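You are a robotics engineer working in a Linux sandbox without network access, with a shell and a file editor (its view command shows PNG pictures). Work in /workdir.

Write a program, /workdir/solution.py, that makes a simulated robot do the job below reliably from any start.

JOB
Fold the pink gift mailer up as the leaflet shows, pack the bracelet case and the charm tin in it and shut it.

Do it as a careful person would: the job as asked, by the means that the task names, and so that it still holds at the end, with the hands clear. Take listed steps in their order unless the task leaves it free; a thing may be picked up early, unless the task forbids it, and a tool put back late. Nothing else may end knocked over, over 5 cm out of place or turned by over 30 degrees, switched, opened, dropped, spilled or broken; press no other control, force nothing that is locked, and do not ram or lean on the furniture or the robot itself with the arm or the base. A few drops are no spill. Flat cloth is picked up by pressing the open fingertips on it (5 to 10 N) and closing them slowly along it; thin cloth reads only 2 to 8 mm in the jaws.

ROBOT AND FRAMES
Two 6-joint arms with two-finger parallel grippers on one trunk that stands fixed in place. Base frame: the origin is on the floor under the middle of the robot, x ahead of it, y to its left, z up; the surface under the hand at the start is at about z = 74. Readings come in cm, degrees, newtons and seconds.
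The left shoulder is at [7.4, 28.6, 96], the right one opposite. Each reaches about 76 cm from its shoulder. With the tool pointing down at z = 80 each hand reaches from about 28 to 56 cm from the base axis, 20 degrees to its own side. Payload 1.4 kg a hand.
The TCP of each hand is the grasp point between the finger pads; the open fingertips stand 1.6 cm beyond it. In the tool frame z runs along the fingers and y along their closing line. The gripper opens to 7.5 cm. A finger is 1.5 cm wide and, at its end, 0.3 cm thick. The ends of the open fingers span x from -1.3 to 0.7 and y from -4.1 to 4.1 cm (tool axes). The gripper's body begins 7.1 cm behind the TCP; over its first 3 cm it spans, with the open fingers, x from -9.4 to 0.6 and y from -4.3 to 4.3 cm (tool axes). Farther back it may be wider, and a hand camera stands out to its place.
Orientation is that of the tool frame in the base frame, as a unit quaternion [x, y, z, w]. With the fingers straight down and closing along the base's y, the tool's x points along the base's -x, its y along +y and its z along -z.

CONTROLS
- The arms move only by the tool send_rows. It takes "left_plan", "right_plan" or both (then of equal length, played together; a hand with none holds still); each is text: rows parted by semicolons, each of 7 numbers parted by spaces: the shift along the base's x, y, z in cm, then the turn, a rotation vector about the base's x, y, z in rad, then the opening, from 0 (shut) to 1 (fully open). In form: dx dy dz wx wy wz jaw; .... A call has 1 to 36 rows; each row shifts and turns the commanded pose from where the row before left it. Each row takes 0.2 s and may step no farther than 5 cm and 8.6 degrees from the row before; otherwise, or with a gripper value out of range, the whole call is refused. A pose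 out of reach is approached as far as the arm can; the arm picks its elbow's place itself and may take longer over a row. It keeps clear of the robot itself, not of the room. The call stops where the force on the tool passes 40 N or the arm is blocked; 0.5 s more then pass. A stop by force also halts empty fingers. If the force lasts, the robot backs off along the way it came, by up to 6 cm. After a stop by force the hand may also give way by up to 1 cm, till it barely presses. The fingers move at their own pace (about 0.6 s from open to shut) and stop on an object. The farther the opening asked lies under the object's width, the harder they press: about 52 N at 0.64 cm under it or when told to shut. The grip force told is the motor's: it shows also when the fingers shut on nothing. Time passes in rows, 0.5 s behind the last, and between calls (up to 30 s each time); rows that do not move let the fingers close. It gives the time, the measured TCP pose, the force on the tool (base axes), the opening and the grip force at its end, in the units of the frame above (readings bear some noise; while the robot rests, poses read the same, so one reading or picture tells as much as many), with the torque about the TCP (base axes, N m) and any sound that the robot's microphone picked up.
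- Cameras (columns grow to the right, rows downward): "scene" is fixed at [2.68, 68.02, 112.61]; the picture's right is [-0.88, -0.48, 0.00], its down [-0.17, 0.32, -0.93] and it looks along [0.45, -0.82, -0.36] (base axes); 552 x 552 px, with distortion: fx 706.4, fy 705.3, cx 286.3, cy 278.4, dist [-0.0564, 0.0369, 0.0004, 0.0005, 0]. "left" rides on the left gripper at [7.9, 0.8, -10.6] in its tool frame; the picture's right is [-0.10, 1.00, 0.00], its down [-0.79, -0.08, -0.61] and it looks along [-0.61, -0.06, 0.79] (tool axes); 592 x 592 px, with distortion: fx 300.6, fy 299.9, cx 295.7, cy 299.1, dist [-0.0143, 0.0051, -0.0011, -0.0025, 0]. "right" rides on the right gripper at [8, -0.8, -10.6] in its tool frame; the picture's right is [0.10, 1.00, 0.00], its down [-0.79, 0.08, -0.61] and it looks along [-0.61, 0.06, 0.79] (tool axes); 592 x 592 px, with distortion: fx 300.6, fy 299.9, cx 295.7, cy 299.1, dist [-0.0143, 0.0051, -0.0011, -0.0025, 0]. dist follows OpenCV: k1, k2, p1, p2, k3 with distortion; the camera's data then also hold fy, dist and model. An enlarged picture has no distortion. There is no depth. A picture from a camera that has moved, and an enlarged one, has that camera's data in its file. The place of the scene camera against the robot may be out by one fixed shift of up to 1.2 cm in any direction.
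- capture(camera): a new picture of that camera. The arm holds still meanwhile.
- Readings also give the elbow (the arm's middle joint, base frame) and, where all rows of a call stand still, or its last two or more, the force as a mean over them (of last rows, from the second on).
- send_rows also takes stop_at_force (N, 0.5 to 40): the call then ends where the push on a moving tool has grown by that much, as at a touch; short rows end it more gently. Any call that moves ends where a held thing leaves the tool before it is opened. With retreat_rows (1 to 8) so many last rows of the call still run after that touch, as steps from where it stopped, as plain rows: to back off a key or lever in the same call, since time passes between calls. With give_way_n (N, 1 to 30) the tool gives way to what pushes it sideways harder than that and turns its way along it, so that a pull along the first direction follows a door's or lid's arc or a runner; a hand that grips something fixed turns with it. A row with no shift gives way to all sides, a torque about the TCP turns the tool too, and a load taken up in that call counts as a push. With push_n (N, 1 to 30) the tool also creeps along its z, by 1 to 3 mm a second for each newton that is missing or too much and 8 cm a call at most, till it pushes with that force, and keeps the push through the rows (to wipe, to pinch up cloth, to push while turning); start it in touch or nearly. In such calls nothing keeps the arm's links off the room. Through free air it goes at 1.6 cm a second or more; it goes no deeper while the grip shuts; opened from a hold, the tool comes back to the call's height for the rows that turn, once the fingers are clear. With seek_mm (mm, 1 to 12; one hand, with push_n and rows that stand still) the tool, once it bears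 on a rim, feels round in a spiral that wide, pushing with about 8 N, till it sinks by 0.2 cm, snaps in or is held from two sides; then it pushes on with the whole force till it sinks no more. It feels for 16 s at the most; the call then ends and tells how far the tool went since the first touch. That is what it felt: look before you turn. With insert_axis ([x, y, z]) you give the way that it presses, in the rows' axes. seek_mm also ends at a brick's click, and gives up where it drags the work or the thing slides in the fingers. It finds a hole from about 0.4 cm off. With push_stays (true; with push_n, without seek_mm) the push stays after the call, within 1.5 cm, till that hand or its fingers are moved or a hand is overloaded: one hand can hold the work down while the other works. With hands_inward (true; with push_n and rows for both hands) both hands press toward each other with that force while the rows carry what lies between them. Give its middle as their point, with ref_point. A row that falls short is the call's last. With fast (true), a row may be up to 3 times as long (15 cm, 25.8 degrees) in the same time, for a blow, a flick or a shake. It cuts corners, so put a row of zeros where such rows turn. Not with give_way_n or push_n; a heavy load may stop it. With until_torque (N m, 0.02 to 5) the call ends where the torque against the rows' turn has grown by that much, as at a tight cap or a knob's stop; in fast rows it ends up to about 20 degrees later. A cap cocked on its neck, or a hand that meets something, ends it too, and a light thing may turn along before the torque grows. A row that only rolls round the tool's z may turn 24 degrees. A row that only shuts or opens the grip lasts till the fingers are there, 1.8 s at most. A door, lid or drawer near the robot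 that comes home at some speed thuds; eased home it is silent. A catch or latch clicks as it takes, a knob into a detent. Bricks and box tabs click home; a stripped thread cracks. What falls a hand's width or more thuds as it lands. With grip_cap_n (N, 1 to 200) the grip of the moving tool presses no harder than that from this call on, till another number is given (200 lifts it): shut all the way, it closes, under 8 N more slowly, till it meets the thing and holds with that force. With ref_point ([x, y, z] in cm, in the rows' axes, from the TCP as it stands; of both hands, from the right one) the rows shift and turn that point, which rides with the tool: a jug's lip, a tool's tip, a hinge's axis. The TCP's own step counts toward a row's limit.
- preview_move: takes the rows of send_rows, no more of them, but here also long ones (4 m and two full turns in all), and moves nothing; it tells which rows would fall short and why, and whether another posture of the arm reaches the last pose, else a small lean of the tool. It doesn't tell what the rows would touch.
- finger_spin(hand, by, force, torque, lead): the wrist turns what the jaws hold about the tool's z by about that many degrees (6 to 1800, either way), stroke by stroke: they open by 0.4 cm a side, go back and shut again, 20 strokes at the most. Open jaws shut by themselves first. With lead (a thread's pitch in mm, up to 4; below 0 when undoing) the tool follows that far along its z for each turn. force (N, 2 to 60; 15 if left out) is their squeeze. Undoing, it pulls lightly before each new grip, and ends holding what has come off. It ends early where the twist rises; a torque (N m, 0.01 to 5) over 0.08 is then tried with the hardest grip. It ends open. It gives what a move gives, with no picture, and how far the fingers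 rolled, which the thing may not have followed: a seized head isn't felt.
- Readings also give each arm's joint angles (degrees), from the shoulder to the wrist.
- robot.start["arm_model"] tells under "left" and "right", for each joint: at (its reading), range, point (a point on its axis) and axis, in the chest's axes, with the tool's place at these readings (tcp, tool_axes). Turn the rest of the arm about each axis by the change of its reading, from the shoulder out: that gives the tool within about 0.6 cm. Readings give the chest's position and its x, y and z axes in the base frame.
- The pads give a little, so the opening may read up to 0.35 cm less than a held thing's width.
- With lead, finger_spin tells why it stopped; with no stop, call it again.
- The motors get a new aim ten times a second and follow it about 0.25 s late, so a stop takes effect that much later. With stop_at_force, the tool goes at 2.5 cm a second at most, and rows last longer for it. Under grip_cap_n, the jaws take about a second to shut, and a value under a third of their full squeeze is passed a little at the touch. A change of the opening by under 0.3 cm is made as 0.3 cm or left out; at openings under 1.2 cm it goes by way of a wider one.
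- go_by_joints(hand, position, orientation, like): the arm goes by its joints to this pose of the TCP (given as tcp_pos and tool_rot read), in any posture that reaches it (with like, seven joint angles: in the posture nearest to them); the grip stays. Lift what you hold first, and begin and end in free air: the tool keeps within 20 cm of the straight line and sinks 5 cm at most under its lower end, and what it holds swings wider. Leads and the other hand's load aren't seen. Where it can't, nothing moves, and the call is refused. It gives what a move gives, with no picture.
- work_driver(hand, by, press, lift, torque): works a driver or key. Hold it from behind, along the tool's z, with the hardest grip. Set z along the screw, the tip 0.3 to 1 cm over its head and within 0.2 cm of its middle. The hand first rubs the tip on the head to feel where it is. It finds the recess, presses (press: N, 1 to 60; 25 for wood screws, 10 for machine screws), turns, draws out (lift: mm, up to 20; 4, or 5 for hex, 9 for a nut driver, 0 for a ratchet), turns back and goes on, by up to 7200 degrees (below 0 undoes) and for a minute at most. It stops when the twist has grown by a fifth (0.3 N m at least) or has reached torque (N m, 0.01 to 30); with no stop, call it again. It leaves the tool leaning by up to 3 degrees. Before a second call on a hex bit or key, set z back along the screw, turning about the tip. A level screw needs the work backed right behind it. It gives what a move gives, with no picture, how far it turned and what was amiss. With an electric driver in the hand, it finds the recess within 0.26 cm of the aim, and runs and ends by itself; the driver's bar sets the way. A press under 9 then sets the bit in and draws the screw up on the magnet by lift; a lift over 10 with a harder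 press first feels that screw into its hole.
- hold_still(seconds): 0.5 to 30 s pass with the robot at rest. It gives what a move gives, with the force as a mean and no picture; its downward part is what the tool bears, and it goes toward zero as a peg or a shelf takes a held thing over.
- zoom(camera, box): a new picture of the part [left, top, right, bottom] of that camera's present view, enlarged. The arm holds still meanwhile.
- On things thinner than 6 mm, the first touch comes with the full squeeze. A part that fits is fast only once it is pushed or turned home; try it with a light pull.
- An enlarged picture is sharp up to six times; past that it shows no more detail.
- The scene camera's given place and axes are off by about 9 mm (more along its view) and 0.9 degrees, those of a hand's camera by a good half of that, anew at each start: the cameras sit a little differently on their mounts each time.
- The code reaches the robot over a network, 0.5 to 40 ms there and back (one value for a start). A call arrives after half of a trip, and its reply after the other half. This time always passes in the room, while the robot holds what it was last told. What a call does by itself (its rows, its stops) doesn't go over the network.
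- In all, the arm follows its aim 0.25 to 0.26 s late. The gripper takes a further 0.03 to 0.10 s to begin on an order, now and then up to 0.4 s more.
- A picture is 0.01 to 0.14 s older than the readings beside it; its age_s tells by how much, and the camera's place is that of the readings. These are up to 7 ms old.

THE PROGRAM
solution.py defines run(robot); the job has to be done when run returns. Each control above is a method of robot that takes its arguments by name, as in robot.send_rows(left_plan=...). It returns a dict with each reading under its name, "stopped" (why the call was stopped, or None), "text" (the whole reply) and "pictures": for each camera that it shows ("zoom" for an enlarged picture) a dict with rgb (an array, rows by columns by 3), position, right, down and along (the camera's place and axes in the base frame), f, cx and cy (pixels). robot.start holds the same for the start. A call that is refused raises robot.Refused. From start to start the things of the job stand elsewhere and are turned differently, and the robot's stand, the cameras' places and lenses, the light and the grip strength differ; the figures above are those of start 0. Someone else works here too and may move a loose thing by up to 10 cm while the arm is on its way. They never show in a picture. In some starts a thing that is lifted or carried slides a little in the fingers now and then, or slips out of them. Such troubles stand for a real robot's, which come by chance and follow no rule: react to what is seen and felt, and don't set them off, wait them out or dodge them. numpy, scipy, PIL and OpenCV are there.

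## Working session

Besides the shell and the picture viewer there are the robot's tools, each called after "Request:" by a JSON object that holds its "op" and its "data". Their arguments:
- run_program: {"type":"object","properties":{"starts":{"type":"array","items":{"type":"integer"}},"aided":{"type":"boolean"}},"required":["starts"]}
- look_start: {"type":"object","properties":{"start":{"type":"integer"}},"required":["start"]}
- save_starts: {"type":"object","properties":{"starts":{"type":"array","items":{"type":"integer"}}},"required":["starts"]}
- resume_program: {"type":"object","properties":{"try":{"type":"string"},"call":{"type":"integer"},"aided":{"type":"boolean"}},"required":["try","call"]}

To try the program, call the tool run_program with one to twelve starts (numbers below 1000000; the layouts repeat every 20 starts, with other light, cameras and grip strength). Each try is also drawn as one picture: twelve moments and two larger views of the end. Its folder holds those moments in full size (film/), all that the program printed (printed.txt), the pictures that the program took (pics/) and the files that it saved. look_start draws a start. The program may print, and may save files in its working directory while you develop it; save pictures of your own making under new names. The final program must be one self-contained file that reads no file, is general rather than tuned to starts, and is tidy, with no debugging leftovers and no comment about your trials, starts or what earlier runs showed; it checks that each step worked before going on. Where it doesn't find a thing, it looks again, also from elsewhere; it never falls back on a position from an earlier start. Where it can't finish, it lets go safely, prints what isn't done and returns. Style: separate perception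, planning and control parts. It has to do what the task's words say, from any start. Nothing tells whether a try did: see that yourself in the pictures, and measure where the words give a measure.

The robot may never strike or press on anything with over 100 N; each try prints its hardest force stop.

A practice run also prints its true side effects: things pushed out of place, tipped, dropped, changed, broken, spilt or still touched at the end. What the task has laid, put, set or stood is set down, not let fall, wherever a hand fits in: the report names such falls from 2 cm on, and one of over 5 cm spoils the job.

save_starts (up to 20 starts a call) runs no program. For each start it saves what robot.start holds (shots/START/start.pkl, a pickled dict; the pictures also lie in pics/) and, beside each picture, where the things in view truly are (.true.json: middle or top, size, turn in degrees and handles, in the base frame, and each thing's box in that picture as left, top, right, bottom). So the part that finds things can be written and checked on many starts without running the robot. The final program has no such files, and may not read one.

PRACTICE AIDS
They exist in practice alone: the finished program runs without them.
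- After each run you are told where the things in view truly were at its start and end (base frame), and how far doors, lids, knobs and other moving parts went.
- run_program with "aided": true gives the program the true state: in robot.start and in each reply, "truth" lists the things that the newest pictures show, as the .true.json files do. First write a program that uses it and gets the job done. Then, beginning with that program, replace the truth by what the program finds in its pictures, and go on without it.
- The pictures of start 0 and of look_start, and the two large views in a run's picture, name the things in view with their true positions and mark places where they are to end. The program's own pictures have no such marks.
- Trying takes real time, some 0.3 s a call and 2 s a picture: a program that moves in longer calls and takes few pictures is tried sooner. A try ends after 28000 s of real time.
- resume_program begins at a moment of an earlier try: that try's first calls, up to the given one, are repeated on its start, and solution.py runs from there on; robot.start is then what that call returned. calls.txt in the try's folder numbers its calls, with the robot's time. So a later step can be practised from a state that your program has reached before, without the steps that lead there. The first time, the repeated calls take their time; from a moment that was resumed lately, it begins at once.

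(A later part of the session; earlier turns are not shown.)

```bash
cd /workdir; cat > /tmp/qs.py <<'E'
import numpy as np
from scipy.optimize import minimize
def loads(p,c,h,N):
    C=np.array([(c[0]+a*h[0],c[1]+b*h[1]) for a in(1,-1) for b in(1,-1)]); act=np.ones(4,bool)
    for _ in range(3):
        A=np.c_[np.ones(4),C-p][act]; w=np.zeros(4); w[act]=A@np.linalg.lstsq(A.T@A,[N,0,0],rcond=None)[0]
        if w.min()>-1e-6: break
        act[w.argmin()]=False
    return C,w
def eff(pl,pr,Nl,Nr,ratio,v,w,eps):
    C1,w1=loads(np.array(pl),(0,0),(8.65,7.65),Nl); C2,w2=loads(np.array(pr),(0,-20.5),(8.2,7.15),Nr)
    vel=lambda P,x:x[:2]+x[2]*np.stack([-P[...,1],P[...,0]],-1); want=np.r_[v,np.radians(w)]; P=np.array([pl,pr],float)
    nrm=lambda a:np.sqrt((a**2).sum(-1)+eps**2)
    f=lambda x:(np.r_[w1,w2]*nrm(vel(np.vstack([C1,C2]),x))).sum()+ratio*(np.array([Nl,Nr])*nrm(vel(P,x-want))).sum()
    x=minimize(f,want*0.5,method='Nelder-Mead',options=dict(xatol=1e-4,fatol=1e-5,maxiter=3000)).x
    return '%.2f(%.1f,%.1f)'%(x[2]/want[2],*(x[:2]-want[:2]))
for ratio in (1.0,1.1,1.2,1.5):
  print(ratio)
  for pl,pr,Nl,Nr in [((0,0),(0,-19),9,7),((0,0),(0,-19),6,16),((0,5),(0,-25),12,12),((5,4),(-5,-23),12,12),((5,4),(-5,-23),8,16),((7,6),(-7,-26),12,12),((7,6),(7,-26),12,12)]:
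    print('  ',pl,pr,Nl,Nr,eff(pl,pr,Nl,Nr,ratio,(-6,-3.5),-30,0.3),eff(pl,pr,Nl,Nr,ratio,(-0.5,-1),-15,0.3),eff(pl,pr,Nl,Nr,ratio,(2.5,0),-15,0.3))
E
python3 /tmp/qs.py
```

```text
1.0
   (0, 0) (0, -19) 9 7 0.02(4.5,2.8) 0.05(0.2,0.7) 0.08(-2.3,0.0)
   (0, 0) (0, -19) 6 16 0.03(4.4,2.9) 0.07(0.2,0.7) 0.07(-2.5,0.0)
   (0, 5) (0, -25) 12 12 0.04(5.2,3.0) 0.09(0.6,0.7) 0.10(-2.2,0.0)
   (5, 4) (-5, -23) 12 12 0.07(5.3,3.0) 0.12(0.4,0.7) 0.12(-2.2,-0.0)
   (5, 4) (-5, -23) 8 16 0.08(5.3,3.0) 0.13(0.4,0.7) 0.12(-2.3,0.0)
   (7, 6) (-7, -26) 12 12 0.11(5.2,2.9) 0.17(0.5,0.7) 0.19(-2.0,-0.0)
   (7, 6) (7, -26) 12 12 0.10(5.2,2.8) 0.16(0.4,0.7) 0.19(-2.0,-0.0)
1.1
   (0, 0) (0, -19) 9 7 0.28(0.5,0.4) 0.09(0.2,0.5) 0.09(-2.2,0.0)
   (0, 0) (0, -19) 6 16 0.55(0.2,0.4) 0.16(0.0,0.5) 0.10(-2.4,0.0)
   (0, 5) (0, -25) 12 12 0.51(1.6,0.4) 0.15(0.6,0.6) 0.17(-2.0,0.0)
   (5, 4) (-5, -23) 12 12 0.84(0.6,0.1) 0.31(0.3,0.3) 0.22(-1.9,-0.0)
   (5, 4) (-5, -23) 8 16 0.92(0.3,0.1) 0.51(0.1,0.2) 0.24(-2.1,0.1)
   (7, 6) (-7, -26) 12 12 0.93(0.3,0.2) 0.76(0.1,0.1) 0.79(-0.5,-0.0)
   (7, 6) (7, -26) 12 12 0.93(0.3,0.1) 0.76(0.1,0.1) 0.79(-0.5,-0.0)
1.2
   (0, 0) (0, -19) 9 7 0.48(0.2,0.2) 0.15(0.1,0.4) 0.12(-2.1,-0.0)
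   (0, 0) (0, -19) 6 16 0.89(0.1,0.1) 0.34(-0.1,0.3) 0.14(-2.4,-0.0)
   (0, 5) (0, -25) 12 12 0.84(0.6,0.1) 0.30(0.6,0.3) 0.66(-0.8,-0.0)
   (5, 4) (-5, -23) 12 12 0.94(0.2,0.1) 0.64(0.2,-0.1) 0.75(-0.6,-0.0)
   (5, 4) (-5, -23) 8 16 0.96(0.2,0.1) 0.84(-0.0,0.1) 0.68(-1.2,0.2)
   (7, 6) (-7, -26) 12 12 0.96(0.2,0.1) 0.89(0.0,0.1) 0.88(-0.3,-0.0)
   (7, 6) (7, -26) 12 12 0.97(0.2,0.1) 0.89(0.0,0.1) 0.88(-0.3,-0.0)
1.5
   (0, 0) (0, -19) 9 7 0.92(0.1,0.1) 0.33(-0.0,0.2) 0.60(-0.7,-0.0)
   (0, 0) (0, -19) 6 16 0.96(0.0,0.1) 0.85(-0.2,0.1) 0.50(-2.0,-0.0)
   (0, 5) (0, -25) 12 12 0.98(0.1,0.1) 0.90(-0.0,0.0) 0.90(-0.2,-0.0)
   (5, 4) (-5, -23) 12 12 0.98(0.1,0.1) 0.91(-0.0,0.0) 0.91(-0.2,-0.0)
   (5, 4) (-5, -23) 8 16 0.98(0.1,0.1) 0.93(-0.1,0.1) 0.90(-0.3,0.0)
   (7, 6) (-7, -26) 12 12 0.98(0.1,0.1) 0.94(-0.0,0.1) 0.94(-0.2,-0.0)
   (7, 6) (7, -26) 12 12 0.98(0.1,0.1) 0.95(-0.0,0.1) 0.94(-0.2,-0.0)
```

```bash
cd /workdir; ls; ls dev; wc -l src/*.py; cat solution.py; cat dev/harness.py
```

```text
dev
pics
runs
shots
solution.py
src
start0
__pycache__
allmock.sh
armerr.py
bench.py
brief.sh
cam0.py
clear.py
feas.py
fitbody.py
fitclear.py
fitclear2.py
fitclear3.py
flat0.py
geo.py
harness.py
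last.sh
layouts.py
lib0.py
meas.py
mock.py
mont.py
ortho.py
probe_shut.py
reach.py
relook.py
src_ctx5
stiff.py
sum.sh
thingbench.py
tips0.py
   24 src/a_head.py
  185 src/b_geometry.py
  575 src/c_perception.py
  247 src/d_control.py
  489 src/e_planning.py
  231 src/f_packing.py
  213 src/g_job.py
 1964 total
import sys,re; sys.path.insert(0,'/workdir/dev')
from harness import *
def run(robot):
    drive(begin(robot,override=False))
import sys, glob, pickle, os, time, traceback
import numpy as np
np.set_printoptions(precision=2, suppress=True, linewidth=200)
for f in sorted(glob.glob('/workdir/src/*.py')): exec(compile(open(f).read(), f, 'exec'), globals())
TN={'left side':'far side','right side':'near side','left front ear':'far front ear','right front ear':'near front ear','left back ear':'far back ear','right back ear':'near back ear','front wall':'front','wall top':'roll','inner wall':'inner','back wall':'back','lid':'lid','lid flap':'flap','left lid wing':'far wing','right lid wing':'near wing'}
SH={'far side':'fS','near side':'nS','far front ear':'fFE','near front ear':'nFE','far back ear':'fBE','near back ear':'nBE','front':'F','roll':'R','inner':'I','back':'B','lid':'L','flap':'Fl','far wing':'fW','near wing':'nW'}
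LOG=None
def log(*a):
    global LOG
    if LOG is None: LOG=open('log.txt','w')
    print(*a,file=LOG,flush=True)
class Spy:
    """Wraps the robot: counts calls, keeps the truth, logs sounds."""
    def __init__(s,r): s.r=r; s.start=r.start; s.Refused=r.Refused; s.n=0; s.T={}; s.fresh=set(); s.note(r.start); s.t=0
    def note(s,o):
        s.fresh=set()
        for t in o.get('truth',[]):
            n=t['name'].replace('pink gift mailer ',''); n=TN.get(n,n); s.T[n]=t; s.fresh.add(n)
        s.t=o.get('t',getattr(s,'t',0))
    def __getattr__(s,k):
        f=getattr(s.r,k)
        def g(**kw):
            o=f(**kw); s.n+=1; s.note(o)
            if o.get('stopped'): log('  STOP',s.n,o['stopped'][:90],o['left_force'],o['right_force'])
            for l in o['text'].split('\n'):
                if any(w in l for w in ('sound','short','heard','click','reach','thud')): log('  TEXT',s.n,l[:260])
            return o
        return g
    def ang(s): return {h:s.T[h]['now'] for h in HINGES if h in s.T}
    def box(s):
        m=s.T['pink gift mailer']; return np.array(m['centre']),(m['yaw']%360)-180
    def line(s,only=None):
        if 'pink gift mailer' not in s.T: return ''
        c,y=s.box(); b='box %.1f %.1f %.1f y%.0f t%.0f | '%(*c,y,s.T['pink gift mailer']['tilt']); k=np.r_[c,y/4,s.T['pink gift mailer']['tilt']/4]
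        if np.abs(k-s.__dict__.get('lastbox',0)).max()<0.15: b='| '
        else: s.lastbox=k
        return b+' '.join('%s=%.0f%s'%(SH[h],a,'' if h in s.fresh else '?') for h,a in s.ang().items() if abs(a-s.__dict__.setdefault('seen',{}).get(h,0))>0.9 and not s.seen.update({h:a}))
REC=[]
def show(c,tag,*hands):
    out=''
    REC.append(dict(tag=tag,reading={k:v for k,v in c.reading.items() if k not in('pictures','truth','text')},aimed=dict(c.aimed))); pickle.dump((REC,c.arms),open('rec.pkl','wb'))
    for h in hands:
        B=invert(c.estimate.floor); st=c.station[h]; p=carry(B@c.pose(h),st.ref); a=carry(B,st.point); out+=' %s%s lag%s F%s'%(h[0],(p+(0,0,0.15)).round(1),(p-a).round(1),(B[:3,:3]@c.force(h)).round(0))+(' w%.2f g%.0f'%(c.opening(h),c.reading[h+'_grasp_force']) if c.opening(h)>0.1 else '')
    log('#%d %s'%(c.robot.n,tag),out,c.robot.line())
def checkpoint(obj,c,name):
    """Saves the program's state at the present call, for resume_program."""
    r=c.robot; c.robot=None
    try: pickle.dump(dict(obj=obj,n=r.n,T=r.T),open(f'ck_{name}.pkl','wb'))
    finally: c.robot=r
    log('CHECKPOINT',name,'call',r.n)
def restore(robot,path):
    d=pickle.load(open(path,'rb')); r=Spy(robot); r.n=d['n']; r.T={**d['T'],**r.T}; o=d['obj']; c=getattr(o,'control',o); c.robot=r
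    if not hasattr(c,'station'): c.station={h:Station(c.estimate.correction(h,c.aimed[h])@c.sent[h],c.jaw[h]*7.5) for h in HANDS}
    return o,r
def tool(at,heading,lean=0,toward=0,ref=TIP):
    R=turn(vec(-sin(toward),cos(toward),0),lean)@turn(EZ,heading)@FINGERS_DOWN
    return frame(R,np.asarray(at,float)-R@ref)
def M(c,at,heading,lean=0,toward=0,ref=TIP,jaw=None,push=(0,0,0)):
    """Station given in mailer axes, z from the table."""
    x,y,_,_,_,yaw=c.estimate.mean[c.estimate.POSE]
    return Station(frame(turn(EZ,yaw),(x,y,TABLE))@tool(at,heading,lean,toward,ref),jaw,turn(EZ,yaw)@np.array(push,float),ref)
def sync(c):
    cen,yaw=c.robot.box(); e=c.estimate; e.mean[54:56]=cen[:2]; e.mean[59]=yaw
def both(c,step=3.0,rest=0,**kw):
    opts={k:kw.pop(k) for k in list(kw) if k not in HANDS}
    paths={h:c.rows(h,ps,step) for h,ps in kw.items()}
    return c.play({h:p+p[-1:]*rest for h,p in paths.items()},**opts)
def job_from(robot,path):
    o,r=restore(robot,path)
    if isinstance(o,Control):
        j=Job.__new__(Job); j.control=o; j.estimate=o.estimate; o=j
    return o,o.control,r
def sync(c):
    r=c.robot; cen,yaw=r.box(); e=c.estimate; e.mean[54:56]=cen[:2]
    if abs(wrap(e.mean[59]-yaw))>0.7: e.mean[59]=yaw
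    for h,a in r.ang().items(): e.mean[e.index(h)]=a

TRACK=[]
_play=Control.play
def _spy_play(self,paths,*a,**kw):
    last={h:self.aimed[h] for h in paths}
    sl=self.__dict__.setdefault('dev_slack',{h:np.zeros(6) for h in HANDS})
    for h,p in paths.items():
        for st,q in p: sl[h]=np.clip(sl[h]+(q-last[h])/0.6,-1,1); last[h]=q
    _play(self,paths,**kw)
    who=traceback.extract_stack()[-3].name
    for h in paths: TRACK.append((h,who,self.aimed[h],sl[h].copy(),self.joints(h),self.arms[h].gravity(self.joints(h)),self.force(h)))
    pickle.dump(TRACK,open('track.pkl','wb'))
Control.play=_spy_play

def overlay(e,p,scale=1):
    im=cv2.resize(p.rgb[...,::-1],None,fx=scale,fy=scale,interpolation=cv2.INTER_CUBIC).copy(); o=Outline(p,e.camera(p),e.frames())
    for q,op in zip(o.pixels,o.open): cv2.circle(im,tuple(np.round(((q+0.5)*scale-0.5)*16).astype(int).tolist()),14,(0,255,0) if op else (255,255,0),-1,cv2.LINE_AA,4)
    return im
def sheet(ims,cols,out='/tmp/a.png',size=None):
    ims=[cv2.resize(i,size,interpolation=cv2.INTER_AREA) if size else i for i in ims]
    while len(ims)%cols: ims.append(np.zeros_like(ims[0]))
    cv2.imwrite(out,np.vstack([np.hstack(ims[i:i+cols]) for i in range(0,len(ims),cols)]))
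def sync(c):
    r=c.robot; cen,yaw=r.box(); e=c.estimate; e.mean[48:50]=cen[:2]
    if abs(wrap(e.mean[50]-yaw))>0.7: e.mean[50]=yaw
    for h,a in r.ang().items(): e.mean[e.index(h)]=a

# ---------------- generic dev hooks
CFG=dict(override=True,mock=False,n=0)
def where():
    fr=[f for f in traceback.extract_stack() if '/src/' in f.filename and 'control' not in f.filename and f.name!='<lambda>']
    return '%s:%d'%(fr[-1].name,fr[-1].lineno) if fr else ''
def _logged_play(self,paths,*a,**kw):
    try: _play(self,paths,*a,**kw)
    finally:
        if not CFG['mock']:
            out=''; B=invert(self.estimate.floor)
            for h in paths:
                st=self.station[h]; p=carry(B@self.pose(h),st.ref); a=carry(B,st.point)
                if 'lift_edge' in where(): out+=' r%.1f/%.1f'%tuple(np.degrees(np.arcsin(q[2,1])) for q in (st.pose,self.pose(h)))
                out+=' %s%s lag%s F%s'%(h[0],(p+(0,0,0.15)).round(1),(p-a).round(1),(B[:3,:3]@self.force(h)).round(0))+(' w%.2f g%.0f'%(self.opening(h),self.reading[h+'_grasp_force']) if 0.1<self.opening(h)<7.4 else '')
            log('  #%d %s'%(self.robot.n,where()),re.sub(r'\[ +','[',re.sub(r' +',' ',out)),self.robot.line())
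Control.play=_logged_play
_track=Estimate.track; _fit_pose=Estimate.fit_pose; _note=Mover.note_things
def _dev_track(e,pictures,changed):
    r=CFG['job'].control.robot
    if CFG['mock']:
        for h in changed:
            a=e.angles[h]
            if a==90 and h in ('back','lid'): continue
            e.expect(h,{'inner':9,'back':8,'lid':3}.get(h, a if a>60 and 'ear' not in h else 92 if 'ear' in h else 13 if changed[h][1]<50 else 80 if 'side' in h else 93 if 'wing' in h else 65),1)
        return True
    pre=(e.mean.copy(),e.cov.copy()); ok=_track(e,pictures,changed); CFG['n']+=1
    for p in pictures: p.__dict__.pop('contrast',None)
    pickle.dump(dict(pre=pre,arms=e.arms,pictures=pictures,changed=changed,T=dict(r.T),fresh=set(r.fresh),where=where(),post=e.mean.copy()),open('look_%03d.pkl'%r.n,'wb'))
    s='LOOK #%d %s %s'%(r.n,pictures[0].hand,'ok' if ok else 'FAILED')
    if 'pink gift mailer' in r.T:
        cen,yaw=r.box(); s+=' pose%s err%s'%(e.mean[e.POSE].round(1),(e.mean[e.POSE]-np.r_[cen[:2],yaw]).round(1))
        for h,a in r.ang().items():
            d=e.angles[h]-a
            if h in changed or abs(d)>2.5: s+=' %s=%.0f(%+.1f%s)'%(SH[h],a,d,'' if h in r.fresh else '?')
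            if CFG['override'] and abs(d)>4 and h in r.fresh: e.expect(h,a,1); s+='!!'
    else: s+=' pose%s '%e.mean[e.POSE].round(1)+' '.join('%s=%.0f'%(SH[h],e.angles[h]) for h in changed)
    log(s); return ok
Estimate.track=_dev_track
def _dev_note(j,pictures,things):
    r=j.control.robot
    if CFG['mock']:
        for th in things:
            if th not in j.sightings and th.name in r.T: j.sightings[th]=(vec(*r.T[th.name]['centre'][:2]),r.T[th.name]['yaw'])
        return things
    seen=_note(j,pictures,things); views=j.estimate.views(pictures)
    for p in pictures: p.__dict__.pop('contrast',None)
    pickle.dump(dict(views=views,names=[t.name for t in things],T=dict(r.T),where=where()),open('thing_%03d.pkl'%r.n,'wb'))
    for th in things:
        s='THING #%d %s %s'%(r.n,th.name,j.sightings[th][0].round(1) if th in seen else 'NOT SEEN')
        if th in seen and th.name in r.T: t=r.T[th.name]; s+=' err%s %.0f tilt%s'%((j.sightings[th][0]-t['centre'][:2]).round(1),wrap(j.sightings[th][1]-t['yaw'],180),t['tilt'])
        log(s)
    return seen
Mover.note_things=_dev_note
def save_job(j,name):
    c=j.control; r=c.robot; c.robot=None; S=j.sightings; j.sightings={t.name:v for t,v in S.items()}; rd=c.reading; c.reading={k:v for k,v in rd.items() if k not in('pictures','truth')}
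    try: pickle.dump(dict(obj=j,n=r.n,T=r.T),open('ck_%03d.pkl'%r.n,'wb'))
    finally: c.robot=r; j.sightings=S; c.reading=rd
def load_job(robot,path):
    d=pickle.load(open(path,'rb')); r=Spy(robot); r.n=d['n']; r.T={**d['T'],**r.T}; j=d['obj']; j.control.robot=r
    j.sightings={t:j.sightings[t.name] for t in THINGS if t.name in j.sightings}
    for k,v in dict(unsure={},lost=False,surveys=1,tries=Counter(),calibrated=True).items(): j.__dict__.setdefault(k,v)
    return j
def begin(robot,ck=None,**cfg):
    j=load_job(robot,ck) if ck else Job(Spy(robot))
    CFG.update(job=j,mock=type(robot).__name__=='Mock',**cfg)
    if CFG['mock']: mock_perception(j)
    return j
def mock_perception(j):
    r=j.control.robot
    def fit_pose(e,pictures,wanted=None):
        if j.room is None: cen,yaw=r.box(); e.place((*cen[:2],yaw),1,1)
        return True
    Estimate.fit_pose=fit_pose
    class R(Room):
        def __init__(s,views,pose):
            import __main__; i=__main__.START; s.y=np.arange(-44,44,0.25); E=EDGES[i]; s.edge=E; s.stands=np.where(s.y>-32,E+35.5,86)
    globals()['Room']=R; globals()['save_job']=lambda *a:None
    Packer.holds=lambda s,t:True
    _press=Folder.__dict__.get('_press',Folder.press_tabs); Folder._press=_press
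    def press(s,c): _press(s,c); s.control.clicks+=1
    Folder.press_tabs=press
EDGES=[22,30.75,17,16,25,19,23,20,22,20,17,15.5,28.5,14.75,21,24,20,21,24,30.75]
class Halt(BaseException): pass
_next=Job.next_step; _back=Mover.back_off
def _dev_next(j):
    step=_next(j)
    if step is None: log('DONE #%d t=%.0f'%(j.control.robot.n,j.control.robot.t)); return None
    save_job(j,''); log('STEP #%d %s  t=%.0f'%(j.control.robot.n,step[0],j.control.robot.t),j.pose.round(1))
    if CFG.get('until') and CFG['until'] in step[0]: raise Halt
    if j.tries[step[0]]>=CFG['tries']: log('GIVE UP',step[0]); raise Halt
    return step
def _dev_back(j):
    t=sys.exc_info()[1]; log('TROUBLE #%d'%j.control.robot.n,str(t)[:110],' > '.join('%s:%d'%(f.name,f.lineno) for f in traceback.extract_tb(t.__traceback__) if '/src/' in f.filename))
    CFG['troubles']-=1
    if CFG['troubles']<0: raise Halt
    _back(j)
Job.next_step=_dev_next; Mover.back_off=_dev_back
def drive(j,until=None,tries=4,troubles=2):
    CFG.update(until=until,tries=tries,troubles=troubles)
    try: log('LEFT',j.work()); j.park(*HANDS)
    except Halt: pass
```

```bash
cd /workdir; cat src/a_head.py src/b_geometry.py src/d_control.py
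```

```text
"""Fold a roll-end gift mailer with two arms, pack two things in it and shut it.

Parts: geometry (mailer and arm models), perception (one estimate of the arms'
errors and the mailer's state, fed by pictures), control (moves in true
coordinates) and planning (the folding steps).  Units: cm and degrees.
"""
import re
from collections import Counter
from contextlib import contextmanager, suppress
from functools import cached_property

import cv2
import numpy as np
from scipy.ndimage import map_coordinates
from scipy.spatial.transform import Rotation

HANDS = ("left", "right")
TABLE = 74.0
EX, EY, EZ = np.eye(3)


class Trouble(Exception):
    """A step cannot be carried out or did not work."""


# =============================================================================
# Geometry
# =============================================================================

def vec(*values):
    return np.array(values, float)


def unit(v):
    return v / (np.linalg.norm(v, axis=-1, keepdims=True) + 1e-12)


def turn(axis, degrees):
    """Rotation matrix about a unit axis."""
    return cv2.Rodrigues(np.asarray(axis, float) * np.radians(degrees))[0]


def turn_vector(rotation):
    """Rotation vector of a matrix, in radians."""
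    return Rotation.from_matrix(rotation).as_rotvec()


def sin(degrees):
    return np.sin(np.radians(degrees))


def cos(degrees):
    return np.cos(np.radians(degrees))


def wrap(degrees, period=360.0):
    return (degrees + period / 2) % period - period / 2


def frame(rotation=None, position=(0, 0, 0)):
    out = np.eye(4)
    if rotation is not None:
        out[:3, :3] = rotation
    out[:3, 3] = position
    return out


def small_frame(shift, degrees, about=np.zeros(3)):
    """A shift and a turn (rotation vector in degrees) about a point."""
    rotation = turn(degrees, 1.0)
    return frame(rotation, about + shift - rotation @ about)


def invert(pose):
    return frame(pose[:3, :3].T, -pose[:3, :3].T @ pose[:3, 3])


def carry(pose, points):
    return np.asarray(points, float) @ pose[:3, :3].T + pose[:3, 3]


def square_up(matrix):
    u, _, vt = np.linalg.svd(matrix)
    return u @ vt


# ---- The mailer --------------------------------------------------------------
# Mailer axes: origin in the middle of the floor panel's thickness, x toward the
# far side wall, y toward the front wall, z up.  Outlines are those of the flat blank.

CARD = 0.3
SIDE_X, END_Y, WALL, EAR_Y = 8.65, 7.65, 5.72, 7.33
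ROLL_Y, INNER_Y, INNER_END = 13.35, 14.02, 19.49
LID_Y, FLAP_Y, FLAP_END, WING_X = -13.37, -27.67, -32.45, 8.2


def both_halves(half):
    return half + [(-x, y) for x, y in reversed(half)]


class Panel:
    def __init__(self, parent, pivot, axis, outline, holes=()):
        self.parent = parent
        self.pivot = vec(*pivot, 0)
        self.axis = np.asarray(axis, float)
        points = np.array(outline, np.float32)
        self.outline = points if cv2.contourArea(points, True) > 0 else points[::-1].copy()
        self.holes = [np.array(h, np.float32) for h in holes]


def make_panels():
    slot = [(3.05, 6.73), (3.05, 7.16), (6.65, 7.16), (6.65, 6.73)]
    panels = {
        "floor": Panel(None, (0, 0), EX, both_halves([(SIDE_X, -END_Y), (SIDE_X, END_Y)]),
                       [slot, [(-x, y) for x, y in reversed(slot)]]),
        "front": Panel("floor", (0, END_Y), EX, both_halves([(8.75, END_Y), (8.75, ROLL_Y)])),
        "roll": Panel("front", (0, ROLL_Y), EX, both_halves([(8.45, ROLL_Y), (8.45, INNER_Y)])),
        "inner": Panel("roll", (0, INNER_Y), EX, both_halves(
            [(8.45, INNER_Y), (8.2, INNER_END), (6.55, INNER_END), (6.45, 19.79),
             (3.15, 19.79), (3.05, INNER_END)])),
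        "back": Panel("floor", (0, -END_Y), -EX, both_halves([(SIDE_X, LID_Y), (SIDE_X, -END_Y)])),
        "lid": Panel("back", (0, LID_Y), -EX, both_halves([(WING_X, FLAP_Y), (WING_X, LID_Y)])),
        "flap": Panel("lid", (0, FLAP_Y), -EX, both_halves([(6.57, FLAP_END), (7.68, FLAP_Y)])),
    }
    ear = [(8.97, EAR_Y), (14.2, EAR_Y), (14.2, 11.3), (13.1, 13.25), (8.97, 13.25)]
    wing = [(WING_X, -26.93), (13.1, -24.97), (13.1, -19.25), (12.2, -17.45), (11.2, -15.95),
            (10.2, -14.8), (9.2, -14.12), (WING_X, -13.9)]
    for name, s in (("far", 1), ("near", -1)):
        side = [(SIDE_X, -EAR_Y), (14.38, -EAR_Y), (14.38, EAR_Y), (SIDE_X, EAR_Y)]
        panels[name + " side"] = Panel("floor", (s * SIDE_X, 0), -s * EY, [(s * x, y) for x, y in side])
        for end, e in (("front", 1), ("back", -1)):
            panels[f"{name} {end} ear"] = Panel(name + " side", (0, e * EAR_Y), e * EX,
                                                [(s * x, e * y) for x, y in ear])
        panels[name + " wing"] = Panel("lid", (s * WING_X, 0), -s * EY, [(s * x, y) for x, y in wing])
    return panels


PANELS = make_panels()
HINGES = [name for name in PANELS if name != "floor"]
SIDES = {1: "far", -1: "near"}


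def hinge_chain(name):
    """The hinges between the floor and a panel."""
    return [] if name == "floor" else hinge_chain(PANELS[name].parent) + [name]


def panel_frames(floor, angles):
    """For each panel, the pose that takes flat-blank points to their folded place."""
    frames = {"floor": floor}
    for name in HINGES:
        panel = PANELS[name]
        frames[name] = frames[panel.parent] @ small_frame(0.0, panel.axis * angles[name], panel.pivot)
    return frames


# ---- The arms ----------------------------------------------------------------

JOINTS = [0, 1, 3, 4, 5, 6]
FINGERS_DOWN = np.diag([-1.0, 1.0, -1.0])
TIP = vec(0.15, 0, 1.6)


class Arm:
    """Kinematics of one arm as its motors read it."""

    def __init__(self, model, chest):
        self.rest = np.array(model["at"], float)[JOINTS]
        self.limits = np.array(model["range"], float)[JOINTS]
        self.points = np.array(model["point"], float)[JOINTS] + chest
        self.axes = unit(np.array(model["axis"], float)[JOINTS])
        self.tool = frame(square_up(np.array(model["tool_axes"]).T), np.array(model["tcp"]) + chest)

    def chain(self, joints):
        """The tool's pose, and a point on and the direction of each joint's axis."""
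        pose, points, axes = np.eye(4), [], []
        for point, axis, change in zip(self.points, self.axes, joints - self.rest):
            points.append(carry(pose, point))
            axes.append(pose[:3, :3] @ axis)
            pose = pose @ small_frame(0.0, axis * change, point)
        return pose @ self.tool, np.array(points), np.array(axes)

    def solve(self, goal, seed, margin=1.5):
        """Joint angles for a tool pose, and by how much they miss it."""
        joints = np.array(seed, float)
        for _ in range(40):
            pose, points, axes = self.chain(joints)
            miss = np.r_[goal[:3, 3] - pose[:3, 3], 15 * turn_vector(goal[:3, :3] @ pose[:3, :3].T)]
            if np.linalg.norm(miss) < 0.01:
                break
            jacobian = np.vstack([np.cross(axes, pose[:3, 3] - points).T, 15 * axes.T])
            step = np.degrees(jacobian.T @ np.linalg.solve(jacobian @ jacobian.T + 0.5 * np.eye(6), miss))
            step *= min(1.0, 25 / np.abs(step).max())
            moved = np.clip(joints + step, self.limits[:, 0] + margin, self.limits[:, 1] - margin)
            if np.abs(moved - joints).max() < 0.002:
                break
            joints = moved
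        return joints, np.linalg.norm(miss)

    def gravity(self, joints):
        """Rough torque of the links' weight on each joint, N m."""
        pose, points, axes = self.chain(joints)
        centres = [(points[1] + points[2]) / 2, (points[2] + points[3]) / 2, points[4],
                   0.7 * points[5] + 0.3 * pose[:3, 3]]
        torque = np.zeros(6)
        for centre, mass, last in zip(centres, (1.5, 1.0, 0.7, 0.9), (2, 3, 4, 6)):
            torque[:last] += (np.cross(centre - points[:last], -0.0981 * mass * EZ) * axes[:last]).sum(1)
        return torque


# =============================================================================
# Control
# =============================================================================

JAW = 7.5
SERVO_GIVE = 1 / vec(5.2, 5.2, 5.2, 0.35, 0.35, 0.35)    # degrees per N m


class Station:
    """A place on a hand's way: the true pose, the opening, and the force exerted at the tool point ref."""

    def __init__(self, pose, jaw=None, push=(0, 0, 0), ref=TIP):
        self.pose, self.jaw, self.push, self.ref = pose, jaw, np.asarray(push, float), np.asarray(ref, float)

    @property
    def point(self):
        return carry(self.pose, self.ref)

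    def shifted(self, shift):
        return Station(frame(None, shift) @ self.pose, self.jaw, self.push, self.ref)

    def toward(self, other, share):
        rotation = turn(np.degrees(turn_vector(other.pose[:3, :3] @ self.pose[:3, :3].T)), share) @ self.pose[:3, :3]
        ref = (1 - share) * self.ref + share * other.ref
        point = (1 - share) * self.point + share * other.point
        return Station(frame(rotation, point - rotation @ ref), (1 - share) * self.jaw + share * other.jaw,
                       (1 - share) * self.push + share * other.push, ref)


class Control:
    """Moves the hands to true poses, by way of the estimate of the arms' errors."""

    def __init__(self, robot):
        self.robot = robot
        self.reading = robot.start
        chest = np.array(robot.start["chest position"], float)
        self.arms = {h: Arm(robot.start["arm_model"][h], chest) for h in HANDS}
        self.estimate = Estimate(self.arms)
        self.sent, self.aimed, self.station = {}, {}, {}
        self.clicks = 0
        for hand in HANDS:
            self.rebase(hand, min(JAW, round(self.opening(hand), 1)))

    # ---- readings

    def read_pose(self, hand):
        return frame(Rotation.from_quat(self.reading[hand + "_tool_rot"]).as_matrix(),
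                     self.reading[hand + "_tcp_pos"])

    def joints(self, hand):
        return np.array(self.reading[hand + "_joint angles"], float)[JOINTS]

    def opening(self, hand):
        return self.reading[hand + "_grip_width"]

    def force(self, hand):
        return np.array(self.reading.get(hand + "_mean force", self.reading[hand + "_force"]), float)

    def pose(self, hand):
        """Where the tool truly is."""
        return self.estimate.correction(hand, self.joints(hand)) @ self.read_pose(hand)

    def count_clicks(self):
        self.clicks += " ".join(re.findall(r"heard:.*", self.reading["text"])).count("click")

    def picture(self, hand, box=None):
        if box is None:
            data = self.robot.capture(camera=hand)["pictures"][hand]
        else:
            data = self.robot.zoom(camera=hand, box=list(box))["pictures"]["zoom"]
        return Picture(data, hand, self.joints(hand), self.read_pose(hand), self.opening(hand))

    # ---- from stations to rows

    def rebase(self, hand, jaw):
        """Takes the place where the hand stands as the place where it is told to be."""
        self.sent[hand], self.aimed[hand] = self.read_pose(hand), self.joints(hand)
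        self.station[hand] = Station(self.pose(hand), jaw)

    def anchor(self, hand):
        """In free air: tells the arm outright to be where it is, so that later rows start from a known pose."""
        pose, joints, reading = self.read_pose(hand), self.joints(hand), self.reading
        with suppress(self.robot.Refused):
            self.reading = self.robot.go_by_joints(hand=hand, position=reading[hand + "_tcp_pos"],
                                                   orientation=reading[hand + "_tool_rot"], like=reading[hand + "_joint angles"])
            self.sent[hand], self.aimed[hand] = pose, joints
            self.station[hand] = Station(self.pose(hand), self.station[hand].jaw)

    def joints_for(self, hand, station, seed):
        """The joint aims that bring the tool to a station with its force, and the miss."""
        arm = self.arms[hand]
        for _ in range(3):
            offsets, shoulder = self.estimate.arm_errors(hand, seed)
            goal = invert(shoulder) @ station.pose
            true, _ = arm.solve(goal, seed + offsets, margin=-8)
            seed, change = true - offsets, np.abs(true - offsets - seed).max()
            if change < 4:
                break
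        pose, points, axes = arm.chain(true)
        torque = np.cross(axes, carry(pose, station.ref) - points) @ station.push / 100
        joints = seed + torque * (SERVO_GIVE + self.estimate.sag(hand))
        allowed = np.clip(joints, arm.limits[:, 0] + 1.5, arm.limits[:, 1] - 1.5)
        reached = arm.chain(true + allowed - joints)[0]
        miss = np.r_[goal[:3, 3] - reached[:3, 3], 15 * turn_vector(goal[:3, :3] @ reached[:3, :3].T)]
        return allowed, np.linalg.norm(miss)

    def reaches(self, hand, station):
        """Whether the arm gets to a station with its hand and wrist clear of the trunk."""
        joints, miss = self.joints_for(hand, station, self.arms[hand].rest)
        pose, points, _ = self.arms[hand].chain(joints)
        return miss < 0.1 and pose[0, 3] > 19 and points[3:, 0].min() > 21.5

    def rows(self, hand, stations, step, exact=True):
        """Stations and joint aims, row by row, along straight lines."""
        out, last, joints = [], self.station[hand], self.aimed[hand]
        for station in stations:
            station = Station(station.pose, last.jaw if station.jaw is None else station.jaw, station.push, station.ref)
            way = np.linalg.norm(carry(last.pose, station.ref) - station.point)
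            angle = np.degrees(np.linalg.norm(turn_vector(station.pose[:3, :3] @ last.pose[:3, :3].T)))
            push = np.linalg.norm(station.push - last.push)
            count = int(np.ceil(max(way / step, angle / min(7.0, 2 + 3 * step), push / 8, 1e-6)))
            for k in range(1, count + 1):
                between = last.toward(station, k / count)
                joints, miss = self.joints_for(hand, between, joints)
                if exact and miss > (0.4 if k == count else 1.2):
                    raise Trouble(f"the {hand} hand cannot reach along its path")
                out.append((between, joints))
            last = station
        return out

    def send(self, rows, **options):
        """Sends rows, each a station and joint aims for one or both hands; returns why they were cut short."""
        plans = {hand: [] for hand in rows[0]}
        for row in rows:
            for hand, (station, joints) in row.items():
                pose, last = self.arms[hand].chain(joints)[0], self.sent[hand]
                numbers = [*(pose[:3, 3] - last[:3, 3]), *turn_vector(pose[:3, :3] @ last[:3, :3].T),
                           np.clip(station.jaw / JAW, 0, 1)]
                plans[hand].append(" ".join(f"{v:.5f}" for v in numbers))
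                self.station[hand], self.aimed[hand], self.sent[hand] = station, joints, pose
        self.reading = self.robot.send_rows(**{hand + "_plan": "; ".join(plan) for hand, plan in plans.items()},
                                            **options)
        self.count_clicks()
        return self.reading["stopped"] or next((k for k in self.reading if "out of reach" in k), None)

    def split(self, rows):
        """The same rows, with more put between those that lie too far apart."""
        out, last = [], dict(self.aimed)
        for row in rows:
            count = 1
            for hand, (_, joints) in row.items():
                step = invert(self.arms[hand].chain(last[hand])[0]) @ self.arms[hand].chain(joints)[0]
                count = max(count, np.linalg.norm(step[:3, 3]) / 4.4, np.degrees(np.linalg.norm(turn_vector(step[:3, :3]))) / 7.6)
            for share in np.linspace(0, 1, int(np.ceil(count)) + 1)[1:]:
                out.append({hand: (station, last[hand] + share * (joints - last[hand]))
                            for hand, (station, joints) in row.items()})
            last.update({hand: joints for hand, (_, joints) in row.items()})
        return out

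    def play(self, paths, **options):
        """Plays paths for one or both hands, and goes on where card only slipped from between the fingers."""
        length = max(len(path) for path in paths.values())
        rows = self.split([{hand: path[min(k, len(path) - 1)] for hand, path in paths.items()} for k in range(length)])
        slips = 0
        while rows:
            fault = self.send(rows[:36], **options)
            if not fault:
                rows = rows[36:]
                continue
            still = {hand: (self.station[hand], self.aimed[hand]) for hand in HANDS}
            for hand in HANDS:
                self.rebase(hand, self.station[hand].jaw)
            slips += 1
            if "left the tool" not in fault or slips > 6:
                raise Trouble(f"a move was cut short: {fault}")
            stopped_in = re.search(r"row (\d+)", fault)
            done = min(int(stopped_in.group(1)) if stopped_in else 36, len(rows), 36) - 1
            rows = self.split([{**still, **row} for row in rows[done:]])

    def move(self, hand, *stations, step=3.0, rest=0, exact=True, **options):
        path = self.rows(hand, stations, step, exact)
        self.play({hand: path + path[-1:] * rest}, **options)

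    def settle(self, hand, station, tries=3, within=0.15):
        """Shifts the aim till the tool has caught up with a station that it trails."""
        shift = np.zeros(3)
        for _ in range(tries):
            miss = station.point - carry(self.pose(hand), station.ref)
            if np.linalg.norm(miss) < within:
                break
            shift += np.clip(0.8 * miss, -1, 1)
            self.move(hand, station.shifted(shift), step=1.0)

    def move_both(self, step=3.0, **stations):
        """Moves both hands so that they pass their stations together."""
        for pair in zip(*stations.values()):
            self.play({hand: self.rows(hand, [station], step) for hand, station in zip(stations, pair)})

    def swing(self, **stations):
        """Takes hands through free air by their joints."""
        paths = {}
        for hand, station in stations.items():
            start = self.aimed[hand]
            goal, miss = self.joints_for(hand, station, self.arms[hand].rest)
            if miss > 0.3:
                raise Trouble(f"the {hand} hand cannot reach its place")
            station = Station(station.pose, self.station[hand].jaw if station.jaw is None else station.jaw, ref=station.ref)
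            count = int(np.ceil(max((np.abs(goal - start) / (3, 3, 4, 5, 5, 5)).max(), 1)))
            paths[hand] = [(station, start + (goal - start) * k / count) for k in range(1, count + 1)]
        self.play(paths)

    def grip(self, hand, jaw, rows=5, **options):
        now = self.station[hand]
        self.play({hand: [(Station(now.pose, jaw, now.push, now.ref), self.aimed[hand])] * rows}, **options)

    def wait(self, seconds):
        self.reading = self.robot.hold_still(seconds=seconds)
        self.count_clicks()

    def bear_down(self, hand, station, start=0.5):
        """Sets the tool down by feel and presses with a station's push; returns how far that lifts the aim."""
        bare, wanted = Station(station.pose, station.jaw, ref=station.ref), -station.push[2]
        for lift in np.arange(start, -2.0, -0.3):
            self.move(hand, bare.shifted(lift * EZ), step=1.0)
            if self.force(hand)[2] > 9:
                break
        else:
            raise Trouble(f"the {hand} hand finds nothing to press on")
        tips = [carry(self.arms[hand].chain(self.joints_for(hand, s, self.aimed[hand])[0])[0], s.ref) for s in (bare, station)]
        give = (tips[0][2] - tips[1][2]) / wanted
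        lift += give * (0.7 * self.force(hand)[2] + 0.3 * wanted)
        for _ in range(6):
            self.move(hand, station.shifted(lift * EZ), step=1.0, rest=1)
            excess = self.force(hand)[2] - wanted
            if abs(excess) < 2.5:
                break
            lift += np.clip(0.6 * give * excess, -0.5, 0.5)
        return lift

    def press_along(self, hand, stations, lift, chunk=3, **options):
        """Follows stations that press down, keeping their push by feel; returns the last lift of the aim."""
        for first in range(0, len(stations), chunk):
            part = stations[first:first + chunk]
            self.move(hand, *[station.shifted(lift * EZ) for station in part], step=0.8, **options)
            lift += np.clip((self.force(hand)[2] + part[-1].push[2]) / 35, -0.3, 0.4)
        return lift
```

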